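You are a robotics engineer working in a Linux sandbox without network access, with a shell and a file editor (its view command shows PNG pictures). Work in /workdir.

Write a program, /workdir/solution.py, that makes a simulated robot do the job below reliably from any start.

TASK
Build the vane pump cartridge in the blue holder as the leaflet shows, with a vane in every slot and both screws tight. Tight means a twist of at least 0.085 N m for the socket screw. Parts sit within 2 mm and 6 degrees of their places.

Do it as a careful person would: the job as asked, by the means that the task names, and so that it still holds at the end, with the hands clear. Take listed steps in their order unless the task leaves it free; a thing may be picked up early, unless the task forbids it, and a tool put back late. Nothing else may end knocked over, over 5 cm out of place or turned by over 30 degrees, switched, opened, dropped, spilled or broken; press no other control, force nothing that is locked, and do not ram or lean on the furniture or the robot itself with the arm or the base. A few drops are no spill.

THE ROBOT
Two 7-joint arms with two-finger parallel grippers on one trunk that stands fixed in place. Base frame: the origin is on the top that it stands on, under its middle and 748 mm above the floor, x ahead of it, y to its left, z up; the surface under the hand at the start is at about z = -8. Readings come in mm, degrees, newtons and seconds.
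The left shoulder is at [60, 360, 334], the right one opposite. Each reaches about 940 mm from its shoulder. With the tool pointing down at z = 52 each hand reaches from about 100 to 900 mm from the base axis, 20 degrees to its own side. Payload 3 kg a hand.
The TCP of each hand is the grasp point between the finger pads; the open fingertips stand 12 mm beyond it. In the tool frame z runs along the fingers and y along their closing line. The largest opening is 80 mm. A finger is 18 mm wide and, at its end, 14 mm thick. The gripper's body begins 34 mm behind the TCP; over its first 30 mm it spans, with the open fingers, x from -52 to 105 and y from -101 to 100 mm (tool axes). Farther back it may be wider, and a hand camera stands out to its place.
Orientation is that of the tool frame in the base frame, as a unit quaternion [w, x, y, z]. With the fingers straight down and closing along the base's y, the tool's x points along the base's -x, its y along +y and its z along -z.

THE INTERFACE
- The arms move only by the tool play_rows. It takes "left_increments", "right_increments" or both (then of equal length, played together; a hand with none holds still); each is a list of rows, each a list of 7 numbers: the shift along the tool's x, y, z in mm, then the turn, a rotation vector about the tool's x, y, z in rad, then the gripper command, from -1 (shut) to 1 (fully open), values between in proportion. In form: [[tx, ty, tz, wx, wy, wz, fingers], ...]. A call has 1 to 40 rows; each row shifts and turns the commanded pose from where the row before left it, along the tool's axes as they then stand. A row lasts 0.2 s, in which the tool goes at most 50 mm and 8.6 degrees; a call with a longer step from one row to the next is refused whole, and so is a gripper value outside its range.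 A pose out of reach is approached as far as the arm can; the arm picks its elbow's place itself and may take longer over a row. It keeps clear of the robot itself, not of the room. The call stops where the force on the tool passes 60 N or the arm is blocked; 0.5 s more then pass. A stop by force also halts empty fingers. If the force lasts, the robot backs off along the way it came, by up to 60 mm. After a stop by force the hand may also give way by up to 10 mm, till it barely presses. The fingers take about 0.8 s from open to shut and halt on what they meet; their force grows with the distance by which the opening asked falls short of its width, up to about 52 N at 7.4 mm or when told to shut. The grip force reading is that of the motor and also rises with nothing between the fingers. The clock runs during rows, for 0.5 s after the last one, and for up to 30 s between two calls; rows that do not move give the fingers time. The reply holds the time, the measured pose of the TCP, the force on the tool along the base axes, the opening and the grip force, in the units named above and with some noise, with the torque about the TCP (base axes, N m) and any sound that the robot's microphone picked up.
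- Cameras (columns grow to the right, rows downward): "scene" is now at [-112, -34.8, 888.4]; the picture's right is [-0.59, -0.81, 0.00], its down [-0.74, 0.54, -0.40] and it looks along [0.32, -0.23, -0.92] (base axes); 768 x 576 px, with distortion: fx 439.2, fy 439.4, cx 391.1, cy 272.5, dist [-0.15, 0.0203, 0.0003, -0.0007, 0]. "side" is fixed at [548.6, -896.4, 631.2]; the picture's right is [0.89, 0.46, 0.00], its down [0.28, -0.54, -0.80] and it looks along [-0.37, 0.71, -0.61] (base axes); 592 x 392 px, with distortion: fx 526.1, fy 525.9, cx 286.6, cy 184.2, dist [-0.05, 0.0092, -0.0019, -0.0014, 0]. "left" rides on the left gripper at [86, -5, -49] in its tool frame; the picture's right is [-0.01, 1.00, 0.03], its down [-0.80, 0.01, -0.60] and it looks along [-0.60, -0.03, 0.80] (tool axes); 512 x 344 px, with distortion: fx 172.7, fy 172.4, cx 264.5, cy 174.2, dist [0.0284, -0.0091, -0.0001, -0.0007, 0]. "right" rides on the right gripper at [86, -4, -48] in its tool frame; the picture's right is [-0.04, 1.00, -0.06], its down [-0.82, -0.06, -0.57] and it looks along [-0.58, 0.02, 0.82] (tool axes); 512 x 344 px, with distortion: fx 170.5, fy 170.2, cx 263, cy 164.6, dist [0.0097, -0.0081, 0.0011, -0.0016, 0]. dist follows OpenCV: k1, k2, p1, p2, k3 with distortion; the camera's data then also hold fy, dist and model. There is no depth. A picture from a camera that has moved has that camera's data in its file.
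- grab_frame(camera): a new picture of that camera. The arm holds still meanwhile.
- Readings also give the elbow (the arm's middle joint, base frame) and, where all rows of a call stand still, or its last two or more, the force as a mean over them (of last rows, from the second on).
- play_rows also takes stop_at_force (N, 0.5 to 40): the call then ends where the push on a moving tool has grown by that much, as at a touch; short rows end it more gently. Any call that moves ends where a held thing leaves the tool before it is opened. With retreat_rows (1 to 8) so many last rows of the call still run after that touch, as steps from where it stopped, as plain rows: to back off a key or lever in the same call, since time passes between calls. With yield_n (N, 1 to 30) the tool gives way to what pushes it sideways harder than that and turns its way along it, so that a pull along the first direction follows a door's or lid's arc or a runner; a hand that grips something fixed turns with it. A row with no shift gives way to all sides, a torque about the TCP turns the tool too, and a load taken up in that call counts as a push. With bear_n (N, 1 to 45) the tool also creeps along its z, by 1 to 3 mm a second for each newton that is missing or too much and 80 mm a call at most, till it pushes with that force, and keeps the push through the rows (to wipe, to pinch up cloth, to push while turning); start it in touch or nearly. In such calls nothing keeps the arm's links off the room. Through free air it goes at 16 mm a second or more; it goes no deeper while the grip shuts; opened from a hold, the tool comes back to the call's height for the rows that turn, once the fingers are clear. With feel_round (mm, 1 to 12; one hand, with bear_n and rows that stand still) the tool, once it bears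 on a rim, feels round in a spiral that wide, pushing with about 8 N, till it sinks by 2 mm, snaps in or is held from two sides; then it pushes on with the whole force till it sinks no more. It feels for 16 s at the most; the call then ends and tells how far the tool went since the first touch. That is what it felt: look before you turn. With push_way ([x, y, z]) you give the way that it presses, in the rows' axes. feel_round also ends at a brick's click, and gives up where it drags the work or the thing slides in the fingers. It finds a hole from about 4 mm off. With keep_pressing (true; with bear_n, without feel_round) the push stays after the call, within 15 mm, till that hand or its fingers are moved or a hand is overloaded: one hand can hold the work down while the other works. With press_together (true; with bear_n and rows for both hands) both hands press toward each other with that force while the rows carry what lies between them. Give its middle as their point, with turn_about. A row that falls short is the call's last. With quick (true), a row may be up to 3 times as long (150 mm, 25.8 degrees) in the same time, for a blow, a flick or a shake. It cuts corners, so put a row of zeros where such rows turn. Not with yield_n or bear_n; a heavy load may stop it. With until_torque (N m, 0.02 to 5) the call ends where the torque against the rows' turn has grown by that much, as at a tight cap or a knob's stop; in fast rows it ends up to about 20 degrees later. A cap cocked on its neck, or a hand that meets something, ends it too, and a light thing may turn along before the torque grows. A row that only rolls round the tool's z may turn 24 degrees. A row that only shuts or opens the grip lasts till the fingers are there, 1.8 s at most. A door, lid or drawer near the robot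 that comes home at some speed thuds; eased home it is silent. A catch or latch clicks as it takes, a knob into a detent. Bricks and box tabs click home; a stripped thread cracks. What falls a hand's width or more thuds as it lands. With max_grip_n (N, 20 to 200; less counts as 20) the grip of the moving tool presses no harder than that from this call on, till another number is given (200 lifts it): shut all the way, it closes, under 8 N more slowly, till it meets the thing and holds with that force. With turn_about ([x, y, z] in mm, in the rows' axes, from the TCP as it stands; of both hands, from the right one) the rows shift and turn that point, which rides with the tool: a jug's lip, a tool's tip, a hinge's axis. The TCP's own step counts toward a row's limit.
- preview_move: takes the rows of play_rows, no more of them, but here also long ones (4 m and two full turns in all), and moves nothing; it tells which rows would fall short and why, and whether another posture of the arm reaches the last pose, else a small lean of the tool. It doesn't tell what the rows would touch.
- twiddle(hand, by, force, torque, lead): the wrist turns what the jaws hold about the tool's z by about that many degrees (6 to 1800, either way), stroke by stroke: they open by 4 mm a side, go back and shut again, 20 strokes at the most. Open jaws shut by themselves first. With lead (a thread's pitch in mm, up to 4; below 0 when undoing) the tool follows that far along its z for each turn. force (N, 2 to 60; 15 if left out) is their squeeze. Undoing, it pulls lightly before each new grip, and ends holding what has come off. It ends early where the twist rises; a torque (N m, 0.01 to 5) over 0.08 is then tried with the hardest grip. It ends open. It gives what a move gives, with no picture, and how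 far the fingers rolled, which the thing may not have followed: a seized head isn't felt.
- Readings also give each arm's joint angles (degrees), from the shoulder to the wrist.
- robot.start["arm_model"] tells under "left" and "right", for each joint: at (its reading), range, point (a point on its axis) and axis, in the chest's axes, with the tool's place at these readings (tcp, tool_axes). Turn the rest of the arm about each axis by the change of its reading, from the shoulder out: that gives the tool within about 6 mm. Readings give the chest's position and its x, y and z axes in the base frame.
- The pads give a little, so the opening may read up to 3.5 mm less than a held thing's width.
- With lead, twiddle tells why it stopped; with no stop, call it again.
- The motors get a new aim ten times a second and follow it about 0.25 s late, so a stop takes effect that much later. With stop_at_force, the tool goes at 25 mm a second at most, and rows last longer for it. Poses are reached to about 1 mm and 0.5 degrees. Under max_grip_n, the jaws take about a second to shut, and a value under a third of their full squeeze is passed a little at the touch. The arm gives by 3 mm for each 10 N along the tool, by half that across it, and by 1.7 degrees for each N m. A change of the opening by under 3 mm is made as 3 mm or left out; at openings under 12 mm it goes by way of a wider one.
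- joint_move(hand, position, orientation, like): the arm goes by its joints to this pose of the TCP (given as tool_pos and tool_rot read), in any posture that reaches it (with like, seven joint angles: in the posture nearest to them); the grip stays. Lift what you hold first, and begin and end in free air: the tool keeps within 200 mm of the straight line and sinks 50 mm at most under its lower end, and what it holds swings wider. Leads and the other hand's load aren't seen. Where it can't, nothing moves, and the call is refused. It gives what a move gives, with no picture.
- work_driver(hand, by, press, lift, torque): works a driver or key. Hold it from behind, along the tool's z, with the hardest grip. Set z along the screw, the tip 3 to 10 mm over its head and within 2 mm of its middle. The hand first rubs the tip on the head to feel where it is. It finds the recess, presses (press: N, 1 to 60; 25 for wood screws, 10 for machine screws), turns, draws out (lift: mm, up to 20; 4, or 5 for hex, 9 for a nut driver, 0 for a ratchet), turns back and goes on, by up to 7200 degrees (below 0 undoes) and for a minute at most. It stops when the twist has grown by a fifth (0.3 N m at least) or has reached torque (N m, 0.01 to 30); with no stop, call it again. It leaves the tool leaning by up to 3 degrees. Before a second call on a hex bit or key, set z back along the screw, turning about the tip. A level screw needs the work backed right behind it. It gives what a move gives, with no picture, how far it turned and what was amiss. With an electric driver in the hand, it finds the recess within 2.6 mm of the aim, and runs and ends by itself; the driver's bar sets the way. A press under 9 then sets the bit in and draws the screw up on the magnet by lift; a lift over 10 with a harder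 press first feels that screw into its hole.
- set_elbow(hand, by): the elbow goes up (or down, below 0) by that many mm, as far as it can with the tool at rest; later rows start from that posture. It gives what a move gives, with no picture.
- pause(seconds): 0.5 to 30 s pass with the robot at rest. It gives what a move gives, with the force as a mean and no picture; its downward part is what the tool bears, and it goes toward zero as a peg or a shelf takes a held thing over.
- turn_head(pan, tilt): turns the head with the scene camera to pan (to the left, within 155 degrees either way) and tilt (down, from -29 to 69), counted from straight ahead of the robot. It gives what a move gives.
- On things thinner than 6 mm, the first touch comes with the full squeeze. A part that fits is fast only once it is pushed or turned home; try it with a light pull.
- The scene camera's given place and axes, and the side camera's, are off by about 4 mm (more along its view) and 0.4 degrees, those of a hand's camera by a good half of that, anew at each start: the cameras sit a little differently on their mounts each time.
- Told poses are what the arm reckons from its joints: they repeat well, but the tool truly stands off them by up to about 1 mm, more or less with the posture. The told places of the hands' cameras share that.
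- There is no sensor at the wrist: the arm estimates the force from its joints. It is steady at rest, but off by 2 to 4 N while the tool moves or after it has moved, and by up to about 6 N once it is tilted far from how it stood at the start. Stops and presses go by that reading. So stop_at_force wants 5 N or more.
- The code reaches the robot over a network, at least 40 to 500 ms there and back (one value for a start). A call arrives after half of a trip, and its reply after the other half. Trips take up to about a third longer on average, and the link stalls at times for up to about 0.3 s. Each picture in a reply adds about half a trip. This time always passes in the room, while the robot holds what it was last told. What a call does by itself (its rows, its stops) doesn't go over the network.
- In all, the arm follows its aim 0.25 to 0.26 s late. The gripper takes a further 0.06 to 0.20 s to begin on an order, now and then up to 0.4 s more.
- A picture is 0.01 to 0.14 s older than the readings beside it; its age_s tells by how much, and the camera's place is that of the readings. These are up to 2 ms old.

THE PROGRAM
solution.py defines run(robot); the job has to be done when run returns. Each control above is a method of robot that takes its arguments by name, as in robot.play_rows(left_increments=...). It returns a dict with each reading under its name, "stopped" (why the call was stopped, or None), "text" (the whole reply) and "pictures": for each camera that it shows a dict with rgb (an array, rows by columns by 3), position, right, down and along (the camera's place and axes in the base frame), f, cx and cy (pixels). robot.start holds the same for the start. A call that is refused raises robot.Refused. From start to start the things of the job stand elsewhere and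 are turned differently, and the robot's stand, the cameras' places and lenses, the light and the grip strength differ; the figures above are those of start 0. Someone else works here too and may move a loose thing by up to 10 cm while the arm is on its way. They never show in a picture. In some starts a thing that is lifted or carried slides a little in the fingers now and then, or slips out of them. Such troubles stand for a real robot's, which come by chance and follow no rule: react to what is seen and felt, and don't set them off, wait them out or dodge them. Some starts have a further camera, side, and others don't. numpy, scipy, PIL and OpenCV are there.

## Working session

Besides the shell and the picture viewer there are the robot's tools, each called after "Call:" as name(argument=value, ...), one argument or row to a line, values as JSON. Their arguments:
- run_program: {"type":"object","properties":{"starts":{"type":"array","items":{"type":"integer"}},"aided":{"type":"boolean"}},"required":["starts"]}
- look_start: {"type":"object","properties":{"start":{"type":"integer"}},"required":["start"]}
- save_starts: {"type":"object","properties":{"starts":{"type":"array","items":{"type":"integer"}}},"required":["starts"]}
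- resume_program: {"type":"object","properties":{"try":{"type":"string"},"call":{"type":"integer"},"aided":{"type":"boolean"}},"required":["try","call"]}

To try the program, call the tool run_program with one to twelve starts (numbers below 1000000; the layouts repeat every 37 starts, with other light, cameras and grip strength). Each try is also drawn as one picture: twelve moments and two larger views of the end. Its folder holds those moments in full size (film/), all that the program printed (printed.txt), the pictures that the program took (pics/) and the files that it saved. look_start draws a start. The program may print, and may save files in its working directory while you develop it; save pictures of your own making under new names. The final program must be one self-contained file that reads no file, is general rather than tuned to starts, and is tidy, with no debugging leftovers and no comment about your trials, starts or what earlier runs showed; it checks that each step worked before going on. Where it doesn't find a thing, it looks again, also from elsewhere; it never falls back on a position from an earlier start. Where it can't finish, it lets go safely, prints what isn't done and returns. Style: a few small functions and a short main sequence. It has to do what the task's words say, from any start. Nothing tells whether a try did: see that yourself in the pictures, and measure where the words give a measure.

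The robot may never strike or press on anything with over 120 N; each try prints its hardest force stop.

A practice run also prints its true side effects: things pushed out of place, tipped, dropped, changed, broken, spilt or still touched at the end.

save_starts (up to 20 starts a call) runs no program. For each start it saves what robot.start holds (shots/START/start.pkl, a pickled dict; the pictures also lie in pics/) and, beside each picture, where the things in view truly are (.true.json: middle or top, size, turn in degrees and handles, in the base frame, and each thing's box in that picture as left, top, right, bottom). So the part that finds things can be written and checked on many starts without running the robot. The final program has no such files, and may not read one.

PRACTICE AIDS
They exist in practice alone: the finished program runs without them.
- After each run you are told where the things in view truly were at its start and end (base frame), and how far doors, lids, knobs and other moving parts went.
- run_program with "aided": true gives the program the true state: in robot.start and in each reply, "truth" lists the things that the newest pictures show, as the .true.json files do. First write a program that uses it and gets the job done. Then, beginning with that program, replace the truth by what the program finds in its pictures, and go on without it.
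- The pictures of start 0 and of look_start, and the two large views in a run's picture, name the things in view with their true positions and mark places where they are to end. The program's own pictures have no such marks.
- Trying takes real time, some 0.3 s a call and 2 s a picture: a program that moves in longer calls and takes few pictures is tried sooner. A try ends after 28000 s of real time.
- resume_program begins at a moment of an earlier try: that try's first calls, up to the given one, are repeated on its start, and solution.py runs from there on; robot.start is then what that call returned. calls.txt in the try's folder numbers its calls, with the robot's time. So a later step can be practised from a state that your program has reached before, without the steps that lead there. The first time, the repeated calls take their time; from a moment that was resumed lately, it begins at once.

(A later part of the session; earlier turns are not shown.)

```bash
cd /workdir && sed -n 300,368p src/e_job.py; cat src/c_bench.py
```

```text
def mid_air(bench, thing, target):
    """Where a part that has fallen over goes first. The other hand has to be able to bring it on from there."""
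    part = Thing(thing.part, thing.seat, thing.store)
    planner, grip = Planner(bench, part, thing), square_grips(part.kind)[0]
    unfit = [bench.other(arm) for arm in (bench.left, bench.right) if thing.store
             and all(planner.put_down(Move(0, arm, False, grip), goal).cost > 30 for goal in (target, thing.store))]
    return Target(None, turns([frame(300, -100, 300)], 45), (0,), unfit)


def take(bench, thing, target):
    """Gets a part upright into a hand that can bring it to the target, if need be by way of a stopover."""
    for _ in range(8):
        goal = mid_air(bench, thing, target) if thing.kind in FALLS else target
        if thing.square and (best_seat(bench, thing, goal) is not None if thing.held else fetch(bench, thing, goal)):
            if goal is target:
                return thing.parent
            hand_over(bench, thing)
        else:
            put_aside(bench, thing, stopovers(bench, thing, goal))
            find_fallen(bench, thing)
    raise Trouble(f"no hand gets a good hold of the {thing.kind}")


def put_aside(bench, thing, target):
    target = target._replace(seats=[seat @ laid_flat(thing) for seat in target.seats])
    if not thing.held and not fetch(bench, thing, target, any_grips(thing)):
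        return drag_out(bench, thing)
    thing.square = False
    place(bench, thing, target)


def fingertip_poses(thing):
    """Poses in which the shut fingertips rest on a part, ever more leaning and off its middle, with their costs."""
    chance, corner = np.random.default_rng(0), thing.shape.max(0)
    for spread in np.linspace(0.2, 1, 2500):
        x, y, aside, pitch = chance.uniform(-spread, spread, 4)
        spot = frame(*corner * [0.7 * x, 0.5 * y, 1], chance.uniform(0, 360), 35 * pitch)
        yield thing.pose @ spot @ frame(-8 * np.sign(pitch), 10 * aside, 12), 5 * length([x, y, aside, pitch])


def drag_out(bench, thing):
    """Drags a part out of a tight spot, under the shut fingertips. One that stands on its rim is pulled over."""
    def tightness(shift):
        gaps = [walls.query(thing.points[:, :2] + share * shift)[0].min() for share in (0.2, 0.5, 1)]
        return 10 * np.exp(-np.array(gaps) / 15).sum() - abs(shift @ (thing.pose @ thing.lean)[:2, 2])

    def weighed(move, pose):
        return move.cost + bench.strain(move.arm, move.flipped, [pose], hand_boxes(0, 0), points)

    points = bench.obstacles(thing)
    points = points[points[:, 2] > thing.pose[2, 3] + 2.5]
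    walls = spatial.KDTree(points[:, :2])
    shifts = [frame(*shift) for shift in sorted(polar(40, np.arange(0, 360, 20)), key=tightness)[:5]]
    moves = [Move(change + effort, arm, flipped, start)
             for start, effort in fingertip_poses(thing) for arm, flipped, change in bench.postures()]
    moves = sorted((move._replace(cost=weighed(move, move.grip)) for move in moves), key=lambda move: move.cost)
    cost, arm, flipped, start, shift = cheapest(move._replace(cost=rank + weighed(move, shift @ move.grip), seat=shift)
                                                for move in moves[:100] for rank, shift in enumerate(shifts))
    print('drag', round(cost, 1), cost < np.inf and (arm.name, flipped, numbers(inverse(thing.pose) @ start), shift[:2, 3]))  # DEV
    if thing.parent or cost == np.inf:
        raise Missing(f"no hand can take the {thing.kind}")
    bench.engage(arm, flipped)
    arm.set_fingers(0)
    bench.travel(arm, start @ frame(z=30), start)
    arm.settle(start @ frame(z=30), 1.0)
    arm.touch(start @ frame(z=-6))
    arm.move(shift @ arm.pose, step=3, bear_n=7)
    arm.move(arm.pose @ frame(z=40), step=12)
    thing.seat = shift @ thing.seat


# ---------------------------------------------------------------- the bench

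def patch(width, depth, z, spacing=10):
    """Points all over a level oblong."""
    return np.array([(x, y, z) for x in np.linspace(-width / 2, width / 2, int(width / spacing) + 2)
                     for y in np.linspace(-depth / 2, depth / 2, int(depth / spacing) + 2)])


def drum(radius, *heights):
    return np.array([(x, y, z) for z in heights for x, y in circle(radius)[::2 if radius < 40 else 4]])


SHAPES = {name: np.vstack(parts) for name, parts in {
    "holder": [patch(124, 96, 12), drum(38, 17), drum(32, 17), drum(5.5, 28, 42, 56), drum(3, 23) + [0, 29.4, 0],
               *[drum(6, 17) + [x, y, 0] for x, y in oblong(104, 76)[:4]]],
    "vane block": [patch(140, 66, 14)], "pin block": [patch(186, 50, 27)],
    "port plate": [drum(30, 0, 14), drum(20, 14)], "pressure plate": [drum(30, 0, 12), drum(12, 26)],
    "cam ring": [drum(30, 0, 24), drum(22, 24)], "rotor": [drum(18.5, 0, 24), drum(9, 24)],
    "vane": [patch(10, 3, z) for z in np.linspace(0, 23.5, 6)], "dowel": [drum(2.5, *np.linspace(0, 46, 10))],
    "screw": [drum(2.2, *range(0, 45, 5)), drum(5, 45, 51)],
    "key": [drum(2.5, *range(0, 66, 5)), *[patch(72, 17, z) for z in (67, 75, 84)]],
}.items()}

# The ways in which a part may come to lie after a fall. stand: the part's own frame in the frame of the fallen one.
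# grip: where it is held so that the other hand can take it from its top.
Fall = namedtuple("Fall", "part stand grip")
FALLS = {"flat vane": Fall("vane", frame(-11.75, 0, 1.5, 90, 0, 90), frame(-10, 0, 12)),
         "vane on edge": Fall("vane", frame(-11.75, 0, 5, 0, 90), frame(-10, 0, 12)),
         "lying dowel": Fall("dowel", frame(-23, 0, 2.5, 90, 0, 90), frame(-10, 0, 12)),
         "lying screw": Fall("screw", frame(-25.5, 0, 3, 90, 0, 87.5), frame(-8, 0, 12)),
         "lying key": Fall("key", frame(-42, 0, 2.5, 90, 0, 86), frame(2, 0, 12)),
         "upturned port plate": Fall("port plate", frame(z=14, roll=180), frame(z=19)),
         "upturned cam ring": Fall("cam ring", frame(z=24, roll=180), frame(z=22)),
         "upturned pressure plate": Fall("pressure plate", frame(z=26, roll=180), frame(z=28))}
SHAPES |= {kind: carry(fall.stand, SHAPES[fall.part]) for kind, fall in FALLS.items()}

MAST = np.vstack([drum(55, 20, 55), patch(190, 70, 95) - [25, 0, 0], patch(190, 70, 110) - [25, 0, 0],
                  *[patch(44, 44, z, 30) - [0.23 * (z - 105), 0, 0] for z in range(110, 500, 25)]])
HAND = np.vstack([patch(18, 60, 0), *[patch(106, 200, z, 30) for z in (40, 90, 140)]])
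ARM_BASE = np.vstack([patch(250, 205, 0, 30) - [22, 0, 0], drum(99, *range(20, 300, 40)), drum(125, 330)])


class Thing:
    """Something on the bench. Its seat is its pose on its parent (a thing or an arm), or on the table.

    A part too slender to stand by itself has a store: the seats of the block that it comes in. A part that is not
    square lies or is held askew, and has to be put aside before it can be put in. A pose is always level; the lean
    tells how a part truly lies in it.
    """

    def __init__(self, kind, seat, store=None):
        self.kind, self.seat, self.store, self.parent = kind, seat, store, store and store.parent
        self.square, self.lean, self.lost_at, self.misses, self.misfits = True, frame(), None, [], 0

    def lose(self):
        """Notes that the part has to be searched for round its last pose."""
        self.seat, self.parent = upright(self.pose), None
        self.lost_at = tuple(self.seat[:2, 3])

    @property
    def part(self):
        return FALLS[self.kind].part if self.kind in FALLS else self.kind

    @property
    def held(self):
        return isinstance(self.parent, Arm)

    @property
    def pose(self):
        return self.parent.pose @ self.seat if self.parent else self.seat

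    @property
    def lying(self):
        return bool(self.store) and self.kind in FALLS

    @property
    def shape(self):
        return carry(self.lean, SHAPES[self.kind])

    @property
    def points(self):
        return carry(self.pose, self.shape)


def hand_boxes(opening, other_opening, load=None):
    """Boxes round one half of a hand that moves between two openings, and round its load: lowest, highest x, y, z."""
    near, far = sorted((opening / 2, other_opening / 2))
    boxes = [[-9, near, -12, 9, far + 14, 10], [-11, near, 10, 11, far + 25, 34], [-32, -1, 34, 32, 104, 135],
             [30, -1, 42, 53, 18, 88], [-120, -1, 42, -30, 22, 105], [-48, -1, 135, 48, 48, 265]]
    if load:
        points = carry(load.seat, load.shape)
        boxes.append([*points.min(0), *points.max(0)])
    return np.array(boxes)[:, None]


def box_corners(boxes):
    return np.array([corner for box in boxes for corner in product(*box.reshape(2, 3).T)])


HAND_BODY = box_corners(hand_boxes(0, 0)[2:])


def clearance(pose, boxes, points):
    """The least gap between the hand and the points."""
    local = carry(inverse(pose), points)
    local[:, 1] = abs(local[:, 1])
    local = local[(local[:, 1] < 135) & (abs(local[:, 0] + 33) < 117) & (local[:, 2] > boxes[..., 2].min() - 30)]
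    return np.maximum(boxes[..., :3] - local, local - boxes[..., 3:]).max(-1).min(initial=30)


class Bench:
    """The robot and what it knows of the things before it."""

    def __init__(self, robot):
        self.robot = robot
        self.left, self.right = Arm(robot, "left"), Arm(robot, "right")
        self.bases = [ARM_BASE + arm.shoulder * [1, 1, 0] for arm in (self.left, self.right)]
        self.things, self.dead_ends = {}, []
        self.leaflet_foot, self.leaflet = None, np.zeros((0, 3))
        self.table, self.scene_error = -5.0, np.zeros(3)
        self.first_view, self.first_poses = None, {}

    def other(self, arm):
        return self.left if arm is self.right else self.right

    def obstacles(self, *without):
        things = [thing.points for thing in self.things.values() if thing not in without and not thing.lost_at]
        return np.vstack([self.leaflet, MAST, *self.bases, *things])

    def bar(self, arm, pose):
        self.dead_ends.append(((arm, arm.flipped), pose))

    def barred(self, arm, flipped, pose):
        """Whether the arm has failed to get to this very pose, or thrice to get its wrist there."""
        ends = [end for posture, end in self.dead_ends if posture == (arm, flipped)
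                and distance(pose @ WRIST, end @ WRIST) < 25]
        return len(ends) > 2 or any(length((pose - end)[:3, :3]) < 0.5 for end in ends)

    def margin(self, points):
        """How far points lie from the back of the bench, where unknown things stand: far off, behind the leaflet."""
        return np.maximum(440 - length(points[..., :2] - self.things["holder"].pose[:2, 3], axis=-1),
                          (self.leaflet_foot[:3, 3] - points) @ self.leaflet_foot[:3, 1] - 40)

    def gap(self, pose, boxes, points):
        """The least gap between the hand and the points, the table (its fingers aside) or the back of the bench."""
        height = (HAND_BODY @ pose[2, :3]).min() + pose[2, 3] - self.table
        return min(clearance(pose, boxes, points), height, max(self.margin(pose[:3, 3]), height - 380))

    def strain(self, arm, flipped, poses, boxes, points):
        """How near the limits of reach and the obstacles these poses lie; infinite if beyond."""
        slack = min(arm.slack(pose, flipped) for pose in poses)
        if slack < -12 or any(self.barred(arm, flipped, pose) for pose in poses):
            return np.inf
        gap = min(self.gap(pose, boxes, points) for pose in poses)
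        return 6 * np.exp(-slack / 20) + 6 * np.exp(-gap / 4) if gap > 0 else np.inf

    def routes(self, arm, goal):
        """Paths to the goal that keep off the obstacles: over them if it can be, else by ever better detours."""
        points = np.vstack([self.obstacles(arm.load), carry(self.other(arm).pose, HAND)])
        boxes = hand_boxes(arm.width, arm.width if arm.load else arm.opening, arm.load)

        def room(pose):
            return self.gap(pose, boxes, points), arm.slack(pose, arm.flipped)

        start, end = arm.here(), arm.bearing(goal, arm.flipped)
        best, least, refused, chance = None, np.inf, 0, np.random.default_rng(0)
        for trial in range(600):
            corners = np.array([start, start, (start + end) / 2, end, end])
            corners[1:4, 2] = np.maximum(corners[1:4, 2], min(max(start[2], end[2]), 220) + 25 * (trial % 8))
            if trial >= 8:
                corners = corners if least == np.inf or trial % 4 == 0 else best.copy()
                corners[1:4] += chance.normal(size=(3, 6)) * [12, 50, 35, 25, 8, 0] * (chance.random((3, 6)) < 0.35)
                corners[:, 2] = np.maximum(corners[:, 2], min(start[2], end[2]))
            path = arm.path(corners) + [goal]
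            gain = np.outer(range(len(path) + 1), [1, 1 + refused / 2]) - 3
            enough = np.array([18, 6 * refused - 7]) - trial / 42
            wanted = np.minimum(np.minimum(room(arm.pose) + gain[1:], room(goal) + gain[-2::-1]), enough)
            lack = np.maximum(wanted - [room(pose) for pose in path], 0).sum()
            if lack + len(path) < least:
                best, least = corners, lack + len(path)
            if not lack:
                yield path
                least, refused = np.inf, refused + 1

    def route(self, arm, goal, *beyond):
        """A path to the goal from which the arm can go on through further poses, if there is one."""
        return next((path for path in islice(self.routes(arm, goal), 12) if arm.reaches([*path, *beyond])), None)

    def travel(self, arm, goal, *beyond):
        """Goes round the obstacles to a pose in free air, or notes a dead end."""
        path = self.route(arm, goal, *beyond)
        if not path:
            self.bar(arm, [goal, *beyond][-1])
            raise OutOfReach(f"the {arm.name} hand finds no way to {goal[:3, 3].round()}")
        if not arm.move(*path) or distance(goal, arm.pose) > 15:
            raise Missing(f"the {arm.name} hand was stopped on its way to {goal[:3, 3].round()}")
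        arm.lift_elbow()
        arm.settle(goal, 4)

    def set_wrist(self, arm, flipped):
        if arm.flipped != flipped:
            self.travel(arm, arm.flip_poses()[0])
            arm.flip()

    def put_away(self, arm):
        if not arm.parked:
            self.set_wrist(arm, False)
            try:
                self.travel(arm, arm.ready)
            finally:
                if arm.twisted() and arm.pose[2, 3] > 350:
                    arm.unwind()
            arm.park()

    def engage(self, arm, flipped):
        """Makes this arm, in this posture, the one at work."""
        self.put_away(self.other(arm))
        if abs(arm.joints[2]) > 60 and not arm.flipped:
            self.put_away(arm)
        if arm.parked:
            arm.unpark()
        self.set_wrist(arm, flipped)

    def postures(self):
        """Each arm and posture, with the cost of changing to it."""
        return [(arm, flipped, 0.8 * arm.parked + 0.8 * (arm.flipped != flipped) + 6 * flipped)
                for arm, flipped in ((self.left, False), (self.right, False), (self.right, True))]

    def look_at(self, arm, above):
        """Takes a picture from near a pose, with the camera as nearly over the TCP's place as there is room."""
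        boxes = hand_boxes(arm.width, arm.width if arm.load else arm.opening, arm.load)
        points = self.obstacles(arm.load)
        ahead = upright(above)[:3, 0]
        shift = min((0, 12, 24, 35, 46),
                    key=lambda x: self.strain(arm, arm.flipped, [frame(*x * ahead) @ above], boxes, points) - x / 12)
        self.travel(arm, frame(*shift * ahead) @ above)
        return arm.look()
```

```bash
cd /workdir && cat src/d_find.py
```

```text
# ---------------------------------------------------------------- finding things

SURE = {"holder": 0.33, "vane block": 0.52, "pin block": 0.52, "port plate": 0.52, "pressure plate": 0.52,
        "cam ring": 0.42, "rotor": 0.42}  # the score from which a thing counts as found in an overview


def overviews(bench):
    """Pictures of the table from ever more places: first by the head, then by the right hand."""
    for arm in (bench.left, bench.right):
        bench.put_away(arm)
    for pan in (0, -35, 35):
        bench.robot.turn_head(pan=pan, tilt=69)
        view = View(bench.robot.grab_frame(camera="scene")["pictures"]["scene"])
        view.camera[:3, 3] += bench.scene_error
        view.links = bench.left.links() + bench.right.links()
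        bench.first_view = bench.first_view or view
        yield view
    if len(bench.leaflet):
        bench.engage(bench.right, False)
        for azimuth, roll in ((-90, 35), (-20, 35), (58, -20), (62, 65)):
            bench.travel(bench.right, bench.right.at(azimuth, 350, 340, roll))
            yield bench.right.look()


def survey(bench, names, thorough=False):
    """Finds roughly where the named things stand on the table. Looks on till it is sure of them all.

    A thing that has not been missed at its place keeps it, unless it is plainly seen elsewhere.
    """
    things = bench.things
    scores = {name: 0.9 * SURE[name] if name in things and not things[name].misses else 0.0 for name in names}

    def allowed(grid):
        x, y, _ = np.moveaxis(carry(inverse(bench.leaflet_foot), grid), -1, 0)
        free = (y < 0) | (abs(x) > 210 + y / 4)
        if name.endswith("block"):
            free &= length(grid - things["holder"].pose[:3, 3], axis=-1) < 420
        for other in ON_TABLE:
            if other != name and scores.get(other, 1) > SURE[other] and not things[other].lost_at:
                outside = abs(carry(inverse(things[other].pose), grid)) > abs(SHAPES[other]).max(0) + 5
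                free &= outside[..., :2].any(-1)
        return free

    for view in overviews(bench):
        if not len(bench.leaflet):
            bench.leaflet_foot, bench.leaflet = find_leaflet(view, bench.table)
        for name in names * bool(len(bench.leaflet)):
            score, pose = sweep([view], name, frame(250, -60, bench.table), 460, 2, allowed=allowed)
            if score > scores[name] and (scores[name] < SURE[name] or thorough):
                scores[name] = score
                things.setdefault(name, Thing(name, pose)).seat = right_way_round([view], name, pose)
        print('survey', {name[:5]: (round(float(scores[name]), 2), *numbers(things[name].seat)[[0, 1, 3]].astype(int).tolist()) for name in names if name in things})  # DEV
        if all(scores[name] > SURE[name] for name in names) and not thorough:
            return
    if not all(scores.values()):
        raise Trouble("the things on the table were not found")


def loose(bench):
    """The names of the things that stand on the table and can be moved."""
    return [name for name in ON_TABLE[1:] if not bench.things[name].parent and not bench.things[name].lost_at]


def stock(things):
    """Adds the parts that stand in the two blocks."""
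    vanes = Target(things["vane block"], turns([frame(x, y, 5, 90) for x, y in VANE_SEATS], 180), (34, 9, 0))
    pins = Target(things["pin block"], turns([frame(x, 0, 5, 90) for x in PIN_SEATS.values()], 30), (40, 22, 0))
    for i, seat in enumerate(vanes.seats[::2]):
        things[f"vane {i + 1}"] = Thing("vane", seat, vanes)
    for name, seat in zip(PIN_SEATS, pins.seats[::12]):
        things[name] = Thing(name.split()[0], seat, pins)


def find_everything(bench):
    for arm in (bench.right, bench.left):
        arm.park()
    if bench.right.twisted():
        bench.engage(bench.right, False)
    survey(bench, ON_TABLE)
    stock(bench.things)


def locate(view, name, guess):
    """Finds a thing closely, near a guess. Gives its pose and its support."""
    large = name.endswith("block")
    score, pose = sweep([view], name, guess, 25, 1.0, 14 if large else 180)
    pose, support = fit([view], EDGES[name], pose, range(4) if large else (0, 1, 3), (5, 3, 2, 1.5))
    print(' locate', name, round(score, 2), round(support, 2), 'moved', numbers(inverse(guess) @ pose)[:4])  # DEV
    return at_height(pose, guess[2, 3]) if large else right_way_round([view], name, pose), support


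def refresh(view, thing):
    """Corrects the pose of a thing that is known closely. Gives its support."""
    pose, support = fit([view], EDGES[thing.kind], thing.pose, reaches=(4, 2, 1.5))
    print(' mark', thing.kind, round(support, 2), numbers(inverse(thing.pose) @ pose)[[0, 1, 3]])  # DEV
    if support > 0.35:
        thing.seat = inverse(thing.parent.pose) @ pose if thing.parent else pose
    return support


def see_tip(view, key):
    """Corrects how the key sits in the fingers. It pivots there as it is worked."""
    depth = -key.seat[2, 3]
    tip, support = fit([view], KEY_TIP, view.hand @ frame(z=-depth), (0, 1), (8, 4, 2))
    x, y, _ = carry(inverse(view.hand), tip[:3, 3])
    print(' tip', np.array([x, y]), round(support, 2))  # DEV
    if support > 0.5:
        key.seat = frame(x, y, -depth, 0, np.degrees(-x / depth)) @ frame(yaw=numbers(key.seat)[3])


def aim(bench, arm, above, thing):
    """Corrects a thing's pose by a picture from near a pose and, if in doubt, one from higher up. Gives the first."""
    view = bench.look_at(arm, above)
    if arm.load and arm.load.kind == "key":
        see_tip(view, arm.load)
    if thing.parent or thing.kind == "holder":
        for mark in dict.fromkeys([bench.things["holder"], thing]):
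            refresh(view, mark)
        return view
    pose, support = locate(view, thing.kind, thing.pose)
    if support < 0.5:
        wider = bench.look_at(arm, raised(above, 50))
        pose, support = max((pose, support), locate(wider, thing.kind, thing.pose), key=lambda find: find[1])
        pose = fit([view, wider], EDGES[thing.kind], pose)[0]
    if support < 0.42:
        thing.misses.append(thing.pose)
        raise Missing(f"the {thing.kind} is not where it was")
    thing.seat = pose
    return view


def which_plate(view, pose):
    """Tells the two plates apart by the height of the bore's rim."""
    flat, hubbed = (match_edges(view, view.camera, outline(circle(7), DARK, z), pose, 1.5)[3].mean() for z in (13, 25))
    print(' bore', round(flat, 2), round(hubbed, 2))  # DEV
    return "port plate" if flat > hubbed else "pressure plate"


def calibrate(bench, arm):
    """Finds how a hand's camera sits, from pictures of the pads and the holder. Gives how far off the holder was."""
    holder, points = bench.things["holder"], bench.obstacles()
    centre = holder.pose[:3, 3].copy()
    choices = [[frame(*centre, yaw) @ frame(x, 0, z, 0, pitch) for x, z in ((45, 160), (20, 86), (65, 86))]
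               for yaw in range(0, 360, 15) for pitch in (0, 8, 16)]
    poses = min(choices, key=lambda poses: bench.strain(arm, False, poses, hand_boxes(0, 80), points) - 80 * poses[0][2, 2])
    bench.engage(arm, False)
    views = []
    for pose, arm.opening in zip(poses, (0, 40, 80)):
        bench.travel(arm, pose)
        arm.set_fingers(arm.opening)
        views.append(arm.look())
    guess = sweep(views[:1], "holder", holder.pose, 35, 2.5, 14)[1]

    def sights(values):
        return [(view, view.camera @ frame(*values[4:]), *sight) for view in views for sight in
                ((EDGES["holder"], guess @ frame(*values[:4])), (pad_edges(view.width), view.hand @ PAD_FACE))]

    values, support = adjust(sights, [0.01] * 7 + [2] * 3, (14, 10, 6, 3, 1.5))
    print('calib', arm.name, numbers(poses[0])[4], numbers(guess @ frame(*values[:4]))[:4], values[4:], round(support, 2))  # DEV
    if support < 0.4:
        raise Trouble(f"the {arm.name} camera does not see the holder clearly")
    arm.correction, views[2].camera = frame(*values[4:]), views[2].camera @ frame(*values[4:])
    holder.seat = right_way_round(views[2:], "holder", guess @ frame(*values[:4]))
    return holder.seat[:3, 3] - centre


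def get_ready(bench):
    """Finds all things, and makes the scene camera and the right arm agree with the left arm on their places."""
    find_everything(bench)
    bench.scene_error = persist(bench, calibrate, bench.left)
    bench.table += bench.scene_error[2]
    bench.leaflet += bench.scene_error
    for name in ON_TABLE[1:]:
        bench.things[name].seat = frame(*bench.scene_error) @ bench.things[name].seat
    bench.right.bias = frame(*-persist(bench, calibrate, bench.right))
    bench.right.pose = bench.right.bias @ bench.right.pose
    bench.things["holder"].seat = bench.right.bias @ bench.things["holder"].seat
    bench.first_poses = {name: (thing.kind, thing.pose) for name, thing in bench.things.items()}


# ---------------------------------------------------------------- finding a fallen part

Find = namedtuple("Find", "rating kind parent seat")


def look_round(bench, centre, height):
    """Pictures of a place from up to four sides. Corrects the poses of the known things in them."""
    def room(pose):
        eye = pose @ arm.mount
        return min([110] + [distance(eye, other @ arm.mount) for other in chosen]) - 0.7 * length(eye[:2, 3] - centre)

    points, boxes = bench.obstacles(), hand_boxes(80, 80)
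    stands = [frame(*centre, bench.table, yaw) @ frame(x, y, height + z) for yaw in range(0, 360, 30)
              for x, y, z in ((30, 0, 0), (5, 0, 0), (5, 0, 60), (-50, 0, 0), (10, 70, 0), (10, -70, 0))]
    choices = [(arm, flipped, change, [pose for pose in stands if bench.strain(arm, flipped, [pose], boxes, points) < 3])
               for arm, flipped, change in bench.postures()]
    arm, flipped, _, stands = max(choices, key=lambda choice: len(choice[3]) - 8 * choice[2])
    bench.engage(arm, flipped)
    arm.opening, chosen, views = 80, [], []
    for _ in stands[:4]:
        chosen.append(max(stands, key=room))
    for pose in sorted(chosen, key=lambda pose: arm.bearing(pose, flipped)[3]):
        with suppress(OutOfReach):
            bench.travel(arm, pose)
            views.append(arm.look())
    for thing in bench.things.values():
        if views and not thing.parent and not thing.lost_at and length(thing.seat[:2, 3] - centre) < 280:
            score, pose = sweep(views, thing.kind, thing.seat, 25, 1.5, 180 if thing.kind in HANDLING else 14)
            if score > 0.35:
                thing.seat = fit(views, EDGES[thing.kind], pose)[0]
    return views


def blank_known(bench, views, level, rise):
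    """Blanks out the robot, the leaflet and whatever else is known to rise so far above a level."""
    tops = [thing.points[thing.points[:, 2] > level + rise] for thing in bench.things.values() if not thing.lost_at]
    tops += [points[points[:, 2] < top] for points in (MAST, *bench.bases) for top in (58, 120)]
    bodies = [np.vstack([top, top * [1, 1, 0] + [0, 0, level]]) for top in tops]
    bodies.append(bench.leaflet[bench.leaflet[:, 2] < 110])
    finger = box_corners(hand_boxes(80, 80)[:2])
    for view in views:
        view.blank_out([*bodies, carry(view.hand, finger), carry(view.hand, finger * [1, -1, 1])])


def spot(bench, views, kinds, centre, half):
    """The likely places of a fallen part, on the table and on top of other things, the best first."""
    def allowed(grid):
        fresh = np.all([length(grid[..., :2] - hit[:2, 3], axis=-1) > 20 for hit in hits], axis=0)
        return fresh & (level == bench.table or tops.query(grid[..., :2], distance_upper_bound=21)[0] < 20)

    points, finds = bench.obstacles(), []
    for view in views * (kinds[0] in ("vane", "screw", "key")):
        view.layers[0] += 1.8 * np.maximum(-0.1 - view.layers[1], 0)  # lets a dark part stand out on blue
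    for level in bench.table + np.array([0, 13, 27, 51, 62] if len(views) > 1 else []):
        tops = spatial.KDTree(points[abs(points[:, 2] - level) < 5.5, :2])
        for kind in kinds:
            blank_known(bench, views, level, 6 if "vane" in kind else np.median(EDGES[kind][:, 5]) + 2)
            hits = []
            for _ in range(2):
                score, pose = sweep(views, kind, frame(*centre, level), half, 1.25, allowed=allowed)
                if score < 0.15:
                    break
                hits.append(pose)
                pose = fit(views, EDGES[kind], pose, range(5 if kind.startswith("lying") else 6), (6, 4, 2, 1.5))[0]
                rating = score + evidence(views, EDGES[kind], pose) - 1.2 * (1 - pose[2, 2])
                finds.append(Find(rating, kind, None, right_way_round(views, kind, pose)))
    if kinds[0] in ROUNDS and len(views) > 1 and all(find.rating < 0.9 for find in finds):
        blank_known(bench, views, bench.table, 20)
        score, pose = find_wheel(views, kinds[0], [*centre, bench.table], half)
        finds.append(Find(2.5 * (score - 0.3), kinds[0], None, pose))
    known = [thing.pose for thing in bench.things.values() if not thing.lost_at]
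    finds = [find for find in finds if all(distance(find.seat, pose) > 12 for pose in known)]
    finds.sort(key=lambda find: -find.rating)
    print(' spot', *[(round(float(f.rating), 2), f.kind, *(numbers(f.seat) - [0, 0, bench.table, 0, 0, 0]).round().astype(int).tolist()) for f in finds[:3]])  # DEV
    return finds


def news(bench):
    """Compares the table with how it looked at first. Gives a function that tells how new it looks at points."""
    first, view = bench.first_view, next(overviews(bench))
    bodies = view.links + first.links
    for name, (kind, pose) in bench.first_poses.items():
        thing = bench.things[name]
        if thing.lost_at or distance(pose, thing.pose) > 10:
            bodies += [carry(pose, SHAPES[kind]), thing.points][:1 if thing.lost_at else 2]
    view.blank_out(bodies)
    far = carry(view.camera, 1e6 * np.c_[oblong(0.8, 0.8)[:4], np.ones(4)])
    head_turn = cv2.getPerspectiveTransform(*np.float32([first.project(far), view.project(far)]))
    before = cv2.warpPerspective(first.layers[0], head_turn, view.mask.shape[::-1])
    change = ndimage.gaussian_filter(np.log((view.layers[0] + 0.15) / (before + 0.15)), 1)
    specks = abs(change - ndimage.median_filter(change, 17)) * ndimage.minimum_filter(view.mask, 3)
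    return lambda points: sample(ndimage.maximum_filter(specks, 3), view.project(points))


def leads(bench, thing, kinds, newness):
    """Where a fallen part may lie: where it fell, where the table looks new, what a hand's camera sees round it."""
    grid = np.moveaxis(np.mgrid[-500:500:2, -500:500:2, :1], 0, -1)[:, :, 0] + [*thing.lost_at, bench.table + 4]
    scores = ndimage.gaussian_filter(newness(grid), 1) / (1 + length(grid[..., :2] - thing.lost_at, axis=-1) / 150)
    peaks = (scores == ndimage.maximum_filter(scores, 25)) & (newness(grid) > 0.12) & (bench.margin(grid) > 0)
    places = list(grid[peaks][np.argsort(-scores[peaks])[:4], :2])
    print(' leads', *[(*place[:2].astype(int).tolist(), round(float(newness(place[None])[0]), 2)) for place in grid[peaks][np.argsort(-scores[peaks])[:5]]])  # DEV
    yield from (*places[:1], np.array(thing.lost_at), *places[1:])
    for centre in np.vstack([[0, 0], polar(200, np.arange(0, 360, 60))]) + thing.lost_at:
        hints = spot(bench, look_round(bench, centre, 115), kinds, centre, 180)
        yield from (hint.seat[:2, 3] for hint in hints[:3] if hint.rating > 0.7)


def likely_seats(bench, thing, target):
    """The seats into which a slender part may have fallen. It hardly shows there, so they are rated by nearness."""
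    def finds(target, reach, proud):
        return [Find(1.2 - length(seat_pose(target, seat)[:2, 3] - thing.lost_at) / reach, thing.part, target.parent,
                     raised(seat, proud)) for seat in free_seats(bench, thing, target)]

    if not thing.store:
        return []
    return finds(thing.store, 80, 0) + (finds(target, 30, 0 if thing.part == "vane" else 9) if target else [])


def search(bench, thing, finds):
    """Looks closely at one likely place of a fallen part after the other. Gives the best find."""
    def change(pose, kind):
        return np.percentile(newness(carry(pose, SHAPES[kind])), 70)

    def trust(find):
        pose = seat_pose(find, find.seat)
        doubt = length(pose[:2, 3] - thing.lost_at) / 1000 + sum(distance(pose, miss) < 25 for miss in thing.misses) / 5
        return find.rating + min(0.8, 2 * change(pose, find.kind)) - doubt

    kinds = [kind for kind in EDGES if kind == thing.part or kind in FALLS and FALLS[kind].part == thing.part]
    newness, checked = news(bench), []
    moved = [name for name in loose(bench) if name in ROUNDS and change(bench.things[name].pose, name) > 0.15]
    print(' change', *[(name[:5], round(float(change(bench.things[name].pose, name)), 2)) for name in loose(bench)])  # DEV
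    if moved:
        survey(bench, moved)
        newness = news(bench)
    for place in leads(bench, thing, kinds, newness):
        if all(length(place - other) > 20 for other in checked):
            checked.append(place)
            finds += spot(bench, look_round(bench, place, 85), kinds, place, 15 + abs(EDGES[kinds[-1]][:, 0]).max())
            if max(map(trust, finds), default=0) > max(1.05, 1.35 - 0.05 * len(checked)):
                break
    if max(map(trust, finds), default=0) < 0.8:
        raise Trouble(f"the {thing.part} has fallen and is not found")
    print(' trust', round(max(map(trust, finds)), 2))  # DEV
    return max(finds, key=trust)


def find_fallen(bench, thing, target=None):
    """Finds where and how a part lies, if it is lost. It is no longer so if it stands on the table or in a seat."""
    if not thing.lost_at:
        return
    _, thing.kind, thing.parent, found = search(bench, thing, likely_seats(bench, thing, target))
    level = found[2, 2] > np.cos(np.radians(9))
    heights = carry(found, SHAPES[thing.kind])[:, 2]
    foot = heights.mean() - SHAPES[thing.kind][:, 2].mean() if level else heights.min()
    on_table = not thing.parent and foot < bench.table + 4
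    middle = carry(found, [0, 0, SHAPES[thing.kind][:, 2].max() / 2])
    thing.seat = frame(*middle[:2], bench.table if on_table else foot, numbers(found)[3])
    thing.lean = frame() if level else inverse(thing.seat) @ found
    thing.square = level and (thing.kind in FALLS or on_table or bool(thing.parent))
    if thing.square and thing.kind not in FALLS:
        thing.lost_at = None
    fallen(bench, thing)  # DEV
```

```bash
cd /workdir && cat src/a_vision.py
```

```text
"""Builds the vane pump cartridge in the blue holder.

Units are mm, degrees and newtons. A pose is a 4x4 matrix in the base frame. A thing's frame lies in the middle of
its foot. A hand's frame lies in its TCP, with z up the wrist and x away from its camera.
"""
from collections import namedtuple
from contextlib import suppress
from itertools import islice, product

import cv2
import numpy as np
from scipy import fft, ndimage, optimize, spatial
from scipy.spatial.transform import Rotation


class Trouble(Exception):
    """A step did not work."""


class OutOfReach(Trouble):
    """An arm does not get to a pose."""


class Missing(Trouble):
    """A thing is not where it was last seen."""


class Slipped(Trouble):
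    """A part has fallen out of the fingers."""


# ---------------------------------------------------------------- poses

def frame(x=0.0, y=0.0, z=0.0, yaw=0.0, pitch=0.0, roll=0.0):
    pose = np.eye(4)
    pose[:3, :3] = Rotation.from_euler("ZYX", [yaw, pitch, roll], degrees=True).as_matrix()
    pose[:3, 3] = x, y, z
    return pose


def numbers(pose):
    """The six arguments of frame() that give this pose."""
    return np.r_[pose[:3, 3], Rotation.from_matrix(pose[:3, :3]).as_euler("ZYX", degrees=True)]


def carry(pose, points):
    return np.asarray(points, float) @ pose[:3, :3].T + pose[:3, 3]


def raised(pose, height):
    return frame(z=height) @ pose


def at_height(pose, z):
    return raised(pose, z - pose[2, 3])


def rise(pose, other):
    return pose[2, 3] - other[2, 3]


def upright(pose):
    return frame(*numbers(pose)[:4])


def distance(pose, other):
    return length((pose - other)[:3, 3])


def wrap(angle, period=360.0):
    return (angle + period / 2) % period - period / 2


def polar(radius, angle):
    return np.stack([radius * np.cos(np.radians(angle)), radius * np.sin(np.radians(angle))], -1)


def unit(vectors):
    return vectors / np.linalg.norm(vectors, axis=-1, keepdims=True)


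inverse, length = np.linalg.inv, np.linalg.norm


# ---------------------------------------------------------------- how the things look

# An outline's inside differs from its outside in a picture layer (0 brightness, 1 red minus blue), with a sign.
LIGHT, DARK, EITHER, WARM, BLUE = (0, 1), (0, -1), (0, 0), (1, 1), (1, -1)


def outline(corners, look, top, foot=None, spacing=2.0):
    """Edge points along a line that has the inside on its left. With a foot, they are the silhouette of a wall.

    Columns: x, y, outward normal (2), foot, top, layer, sign.
    """
    rows = []
    for a, b in zip(np.array(corners[:-1], float), np.array(corners[1:], float)):
        count = max(1, round(length(b - a) / spacing))
        dx, dy = unit(b - a)
        rows += [[*(a + (b - a) * (i + 1) / (count + 1)), dy, -dx, foot or top, top, *look] for i in range(count)]
    return np.array(rows)


def circle(radius, centre=(0, 0)):
    return polar(radius, np.linspace(0, 360, 11 + int(2 * radius))) + centre


def oblong(width, depth, centre=(0, 0)):
    return np.array([[-1, -1], [1, -1], [1, 1], [-1, 1], [-1, -1]]) * [width / 2, depth / 2] + centre


def turned(corners, angle):
    return np.array(corners) @ frame(yaw=angle)[:2, :2].T


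SCREW_HOLES, DOWEL_HOLES = polar(24.7, np.array([0, 180])), polar(25.35, np.array([43, 223]))
SLOT_ANGLES = 22.5 + 45 * np.arange(8)
VANE_SEATS = [(x, y) for y in (-18, 18) for x in (-54, -18, 18, 54)]
ROUNDS = {"port plate": (30, 14, True), "pressure plate": (30, 12, True), "cam ring": (30, 24, False),
          "rotor": (18.5, 24, False)}  # radius, the rim's width, whether it is of brass
PIN_SEATS = {"dowel 1": -72, "dowel 2": -38, "screw 1": -4, "screw 2": 30, "key": 76}


def bolt_holes(z):
    return [outline(circle(radius, centre), DARK, z)
            for radius, centres in ((3.15, SCREW_HOLES), (2.65, DOWEL_HOLES)) for centre in centres]


def ports(z):
    sweep = np.linspace(-19, 19, 6)
    return [outline(polar(radius, middle + way * sweep), DARK, z)
            for middle in (45, 135, 225, 315) for radius, way in ((17.15, 1), (13.85, -1))]


EDGES = {name: np.vstack(parts) for name, parts in {
    "holder": [outline(oblong(123.9, 95.8), BLUE, 10.8, spacing=3), outline(circle(31.6), DARK, 16.4)[::2],
               outline(circle(37.55), LIGHT, 16.4)[::2]],
    "vane block": [outline(oblong(140, 66), LIGHT, 14, spacing=3),
                   *[outline(oblong(4, 10.8, seat), DARK, 27, 14, 3) for seat in VANE_SEATS]],
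    "pin block": [outline(oblong(186, 50), LIGHT, 27, spacing=3),
                  *[outline(circle(3.1, (x, 0)), DARK, 27)[::2] for x in PIN_SEATS.values()]],
    "port plate": [outline(circle(30), WARM, 13.3, 1.5), outline(circle(7), DARK, 13), *bolt_holes(13), *ports(13)],
    "pressure plate": [outline(circle(30), WARM, 11.2, 1.5), outline(circle(7), DARK, 25), *bolt_holes(10.9),
                       *ports(11)],
    "cam ring": [outline(circle(30), EITHER, 23.2), outline(circle(21) * [0.929, 1.062], DARK, 23),
                 *bolt_holes(23.2)],
    "rotor": [outline(oblong(9.55, 9.55), DARK, 23),
              *[outline(turned([(18, 1.9), (8.3, 1.9), (8.3, -1.9), (18, -1.9)], a), DARK, 23.2) for a in SLOT_ANGLES],
              *[outline(polar(18.2, a + np.linspace(9, 36, 4)), EITHER, 23.2) for a in SLOT_ANGLES]],
    "vane": [outline(oblong(10, 3), DARK, 23.5, 0.1, 0.7)],
    "flat vane": [outline(oblong(23.5, 10), DARK, 3.5, 1)],
    "vane on edge": [outline(oblong(23.5, 3), DARK, 10, 0.1, 1)],
    "lying dowel": [outline(oblong(44, 3.6), LIGHT, 4.5, 3.5, 1.5)],
    "lying screw": [outline([(19, 2.6), (-25.5, 2.6), (-25.5, -2.6), (19, -2.6)], DARK, 5, 3),
                    outline([(19.5, -3), *oblong(6, 10, (22.5, 0))[:4], (19.5, 3)], DARK, 6.5, 3.5, 0.7)],
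    "lying key": [outline([(25, 2.7), (-42, 2.7), (-42, -2.7), (25, -2.7)], DARK, 6, 4),
                  outline(oblong(17, 72, (33.5, 0)), WARM, 12, 5)],
}.items()}
EDGES |= {"upturned " + name: EDGES[name] * [1, -1, 1, -1, 1, 1, 1, 1] for name in ("port plate", "cam ring")}
EDGES["upturned pressure plate"] = EDGES["upturned port plate"] + [0, 0, 0, 0, 13, 12, 0, 0]
ON_TABLE = list(EDGES)[:7]  # what stands on the table at the start

# The turn after which the edges repeat, and a warm and a less warm spot that tell the two half turns apart.
PERIODS = dict.fromkeys(EDGES, 180) | {"rotor": 90, "lying screw": 360, "lying key": 360}
MARKS = {"holder": [(0, 29.4, 18), (0, -29.4, 18)], "port plate": [(0, -28.3, 13.5), (0, 28.3, 13.5)],
         "upturned port plate": [(0, 28.3, 13.5), (0, -28.3, 13.5)], "pin block": [(76, 0, 82), (-76, 0, 82)]}

KEY_TIP = np.vstack([outline(polar(2.5, np.linspace(90, 270, 9)), DARK, 0),  # as its hand's camera sees it
                     *[outline(polar(2.5, np.array([a - 9, a + 9])), DARK, z) for a in (90, 270) for z in (3, 6, 9)]])
PAD_FACE = frame(x=-11, yaw=-90, roll=90)  # the plane of the pads' sides that the hand camera sees


def pad_edges(width):
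    """The outer and lower edges of both pads, in PAD_FACE."""
    inner, outer = width / 2, width / 2 + 8
    return np.vstack([outline([(-outer, 7), (-outer, -7.6), (-inner, -7.6)], DARK, 0, spacing=1),
                      outline([(inner, -7.6), (outer, -7.6), (outer, 7)], DARK, 0, spacing=1)])


LEAFLET_UP = np.array([0, 0.335, 0.632])  # from the sheet's foot to its top, in sheet widths


# ---------------------------------------------------------------- vision

class View:
    """A picture with its camera. The camera's frame has x to the right, y down and z along the view."""

    def __init__(self, picture):
        self.camera = np.eye(4)
        self.camera[:3] = np.transpose([picture[key] for key in ("right", "down", "along", "position")])
        self.focal = np.array([picture["f"], picture.get("fy", picture["f"])])
        self.middle = np.array([picture["cx"], picture["cy"]])
        self.distortion = picture.get("dist", np.zeros(5))
        rgb = picture["rgb"].astype(np.float32)
        plain = np.ptp(rgb, axis=2) < 0.3 * rgb.max(2)
        rgb /= np.median(rgb[plain], axis=0)
        self.layers = np.array([rgb.mean(2), rgb[..., 0] - rgb[..., 2]])
        self.blank_out([])

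    def project(self, points, camera=None):
        local = carry(inverse(self.camera if camera is None else camera), points)
        x, y = np.moveaxis(np.clip(local[..., :2] / np.maximum(local[..., 2:], 1), -5, 5), -1, 0)
        k1, k2, p1, p2, k3 = self.distortion
        r2 = np.minimum(x * x + y * y, 3)
        gain = 1 + r2 * (k1 + r2 * (k2 + r2 * k3))
        bent = [x * gain + 2 * p1 * x * y + p2 * (r2 + 2 * x * x), y * gain + 2 * p2 * x * y + p1 * (r2 + 2 * y * y)]
        return np.stack(bent, -1) * self.focal + self.middle

    def blank_out(self, bodies):
        """From now on, ignores the picture's border and all that these convex bodies of points cover."""
        self.mask = np.pad(np.ones(np.subtract(self.layers[0].shape, 8), np.float32), 4)
        for body in filter(len, bodies):
            hull = cv2.convexHull(self.project(body).round().astype(np.int32))
            cv2.fillConvexPoly(self.mask, hull, 0)
            cv2.polylines(self.mask, [hull], True, 0, 4)

    def shows(self, pixels):
        return sample(self.mask, pixels) > 0.5


def sample(image, pixels):
    return ndimage.map_coordinates(image, [pixels[..., 1], pixels[..., 0]], order=1, mode="nearest")


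def slope_fields(view, grid):
    """A picture's slopes on a level grid, for each layer and for edges of either sign, and where it shows the grid."""
    pixels, slopes = view.project(grid), []
    for layer in view.layers:
        flat = sample(layer, pixels)
        slope = ndimage.gaussian_filter(flat, 0.9, (1, 0)) + 1j * ndimage.gaussian_filter(flat, 0.9, (0, 1))
        slopes.append(slope / (abs(slope) + 0.04))
    return view.shows(pixels) * np.array([*slopes, slopes[0] ** 2 / (abs(slopes[0]) + 1e-6), np.ones_like(flat)])


def sweep(views, name, guess, half, step, turn=180, allowed=None):
    """Tries every place within `half` and every turn within `turn` of a guess. Gives the best score and pose."""
    edges, centre, turn = EDGES[name], guess[:3, 3], min(turn, PERIODS[name] / 2)
    level = np.median(edges[:, 5])
    edges = edges[(edges[:, 4] < level + 7) & (edges[:, 5] > level - 7)]
    size = fft.next_fast_len(int(2 * (half + abs(edges[:, :2]).max()) / step))
    offsets = (np.arange(size) - size // 2) * step
    grid = np.stack(np.meshgrid(offsets, offsets, [level], indexing="ij"), -1)[:, :, 0] + centre
    fields = sum(slope_fields(view, grid) for view in views).astype(np.complex64)
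    spectra = fft.fft2(fields[:3] / np.maximum(fields[3].real, 0.7 * len(views)))
    inside = (abs(grid - centre)[..., :2] <= half).all(-1) & (True if allowed is None else allowed(grid))
    kinds, signs = np.where(edges[:, 7] == 0, 2, edges[:, 6]).astype(int), edges[:, 7]
    best = 0.0, guess
    for yaw in numbers(guess)[3] + np.arange(-turn, turn, np.degrees(1.3 * step / abs(edges[:, :2]).max())):
        cells = np.round(turned(edges[:, :2], yaw) / step).astype(int)
        normals = turned(edges[:, 2:4], yaw) @ [1, 1j]
        kernel = np.zeros_like(spectra)
        np.add.at(kernel, (kinds, *cells.T), np.where(signs == 0, normals ** 2, -signs * normals))
        scores = inside * fft.ifft2((spectra * fft.fft2(kernel).conj()).sum(0)).real / len(edges)
        if scores.max() > best[0]:
            best = scores.max(), frame(*grid.reshape(-1, 3)[scores.argmax(), :2], centre[2], yaw)
    return best


def right_way_round(views, name, pose):
    if name not in MARKS:
        return pose
    warm, other = sum(sample(ndimage.gaussian_filter(view.layers[1], 1), view.project(carry(pose, MARKS[name])))
                      for view in views)
    return pose if warm > other else pose @ frame(yaw=180)


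def match_edges(view, camera, edges, pose, reach):
    """Looks across each edge point, `reach` pixels to each side. Gives points, normals, pixels found, weights."""
    eye = carry(inverse(pose), camera[:3, 3])
    facing = ((eye[:2] - edges[:, :2]) * edges[:, 2:4]).sum(1) > 0
    points = np.c_[edges[:, :2], np.where(facing, edges[:, 4], edges[:, 5])]
    pixels = view.project(carry(pose, points), camera)
    along = unit(view.project(carry(pose, points + 0.1 * edges[:, [3, 2, 2]] * [-1, 1, 0]), camera) - pixels + 1e-9)
    normals = along[:, ::-1] * [-1, 1]
    steps = np.arange(-reach - 2, reach + 2.01, 0.125)
    across = pixels[:, None] + steps[:, None] * normals[:, None]
    profiles = [sum(sample(layer, across + shift * along[:, None]) for shift in (-0.8, 0, 0.8)) / 3
                for layer in view.layers]
    fall = -8 * ndimage.gaussian_filter1d(np.where(edges[:, 6:7], *profiles[::-1]), 4, order=1, mode="nearest")
    fall = np.where(edges[:, 7:] == 0, abs(fall), fall * edges[:, 7:])
    peaks = (fall == ndimage.maximum_filter1d(fall, 3)) * (abs(steps) <= reach) * np.maximum(fall, 0)
    best = (peaks * np.exp(-0.5 * (steps / reach) ** 2)).argmax(1)
    strength = peaks[np.arange(len(best)), best] * view.shows(pixels)
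    return points, normals, pixels + steps[best, None] * normals, strength / (strength + 0.04)


def adjust(sights, stiffness, reaches):
    """Finds the values for which sights(values), a list of (view, camera, edges, pose), fits the pictures best.

    Each value is drawn toward zero by its stiffness. Also gives the support: how well the edges in view were found,
    from 0 to 1, in the worse of the thing's two directions.
    """
    def misses(state):
        values, swell = state[:-6], state[-6:]  # blur lets each kind of outline swell by its own amount
        return np.concatenate([stiffness * values, swell] + [
            weights * (((view.project(carry(pose, points), camera) - found) * normals).sum(1)
                       + swell[(3 * edges[:, 6] + edges[:, 7] + 1).astype(int)])
            for (view, camera, edges, pose), (points, normals, found, weights) in zip(sights(values), matches)])

    best = np.zeros(len(stiffness) + 6)
    for reach in reaches:
        seen = sights(best[:-6])
        matches = [match_edges(*sight, reach) for sight in seen]
        best = optimize.least_squares(misses, best, loss="soft_l1", f_scale=reach / 8).x
    facing = np.vstack([edges[:, 2:4] ** 2 for _, _, edges, _ in seen])
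    shown = np.concatenate([sight[0].shows(match[2]) for sight, match in zip(seen, matches)])
    found = np.concatenate([match[3] for match in matches])
    return best[:-6], min(found @ facing / np.maximum(shown @ facing, 0.3 * facing.sum(0)))


def fit(views, edges, pose, free=(0, 1, 3), reaches=(4, 2, 1.5)):
    """Fits the `free` ones of a pose's six numbers to the pictures. Gives the pose and the edges' support."""
    def changed(values):
        return pose @ frame(*values @ np.eye(6)[list(free)])

    best, support = adjust(lambda values: [(view, view.camera, edges, changed(values)) for view in views],
                           [0.02] * len(free), reaches)
    return changed(best), support


def evidence(views, edges, pose):
    """How clearly the fainter half of a thing's edges is seen, each in its two best pictures, from 0 to 1."""
    strengths = np.sort([match_edges(view, view.camera, edges, pose, 1)[3] for view in views], axis=0)[-2:].mean(0)
    return np.sort(strengths)[:len(edges) // 2].mean()


def evolve(cost, bounds, crowd, seed=0):
    """Searches within bounds for the values with the least cost, trying a whole crowd of them at a time."""
    return optimize.differential_evolution(cost, bounds, strategy="rand1bin", popsize=crowd, maxiter=150, tol=1e-3,
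                                           seed=seed, polish=False, vectorized=True, updating="deferred")


def find_wheel(views, part, place, half):
    """Finds a round part that leans or stands on its rim, by its silhouette. Gives the score and the pose."""
    radius, width, brass = ROUNDS[part]
    spokes = np.array([(x, y, end) for x, y in polar(1, np.arange(0, 360, 20)) for end in (-1, 1)])
    rims = spokes * [radius, radius, width / 2]

    def poses(trials):
        x, y, z, yaw, tilt = trials.reshape(5, -1)
        middles = np.c_[x, y, z + polar(1, tilt) @ [width / 2, radius]] + place
        return Rotation.from_euler("ZY", np.c_[yaw, tilt], degrees=True).as_matrix(), middles[:, None]

    def faintness(trials):
        (axes, middles), scores = poses(trials), []
        for view in views:
            facing = ((view.camera[:3, 3] - middles) @ axes - rims) * spokes
            inner, outer = (view.project((rims + d * spokes) @ axes.transpose(0, 2, 1) + middles) for d in (-1.5, 1.5))
            edge = (facing[..., :2].sum(-1) * facing[..., 2] < 0) & view.shows(outer)
            step = sum(abs(sample(layer, inner) - sample(layer, outer)) for layer in view.layers)
            right_tint = np.digitize(sample(view.layers[1], inner), (-0.15, 0.15)) == 1 + brass
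            scores.append([(edge * right_tint * step / (step + 0.12)).sum(1), edge.sum(1)])
        total, count = np.sum(scores, 0)
        return -total / np.maximum(count, 12 * len(views))

    best = evolve(faintness, [(-half, half), (-half, half), (-2, 18), (-200, 200), (30, 90)], 100)
    return -best.fun, frame(*poses(best.x)[1].ravel(), *best.x[3:]) @ frame(z=-width / 2)


def find_leaflet(view, table):
    """Matches the sheet's pattern of drawings. Gives the pose of the middle of its foot, and points all over it."""
    u, v = np.mgrid[-0.56:0.57:0.04, -0.06:1.1:0.055].reshape(2, -1)
    drawings = [(-0.36, 0.755, 1), (-0.243, 0.165, 1), (0.24, 0.15, 1), (-0.36, 0.43, 0.6),
                *product((-0.12, 0.12, 0.36), (0.43, 0.72), (0.55,))]
    ink = sum(dark * np.exp(-((u - a) ** 2 / 0.01 + (v - b) ** 2 / 0.012) ** 2) for a, b, dark in drawings)
    pattern = np.where((abs(u) < 0.5) & (abs(v - 0.5) < 0.5), 1 - ink, 0.6)
    sheet = np.outer(u, [1, 0, 0]) + np.outer(v, LEAFLET_UP)
    image = ndimage.gaussian_filter(view.layers[0], 2.5)

    def mismatch(trials):
        x, y, yaw, width = trials[..., None]
        flat = x + 1j * y + width * (sheet[:, :2] @ [1, 1j]) * np.exp(1j * np.radians(yaw))
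        seen = sample(image, view.project(np.stack([flat.real, flat.imag, table + width * sheet[:, 2]], -1)))
        return -unit(seen - seen.mean(-1, keepdims=True) + 1e-9) @ unit(pattern - pattern.mean())

    for seed in range(6):
        best = evolve(mismatch, [(250, 750), (-400, 400), (-135, 0), (370, 460)], 40, seed)
        if best.fun < -0.65:
            foot = frame(*best.x[:2], table, best.x[2])
            return foot, carry(foot, best.x[3] * sheet[(abs(u) < 0.54) & (abs(v - 0.52) < 0.54)])
    return None, sheet[:0]
```

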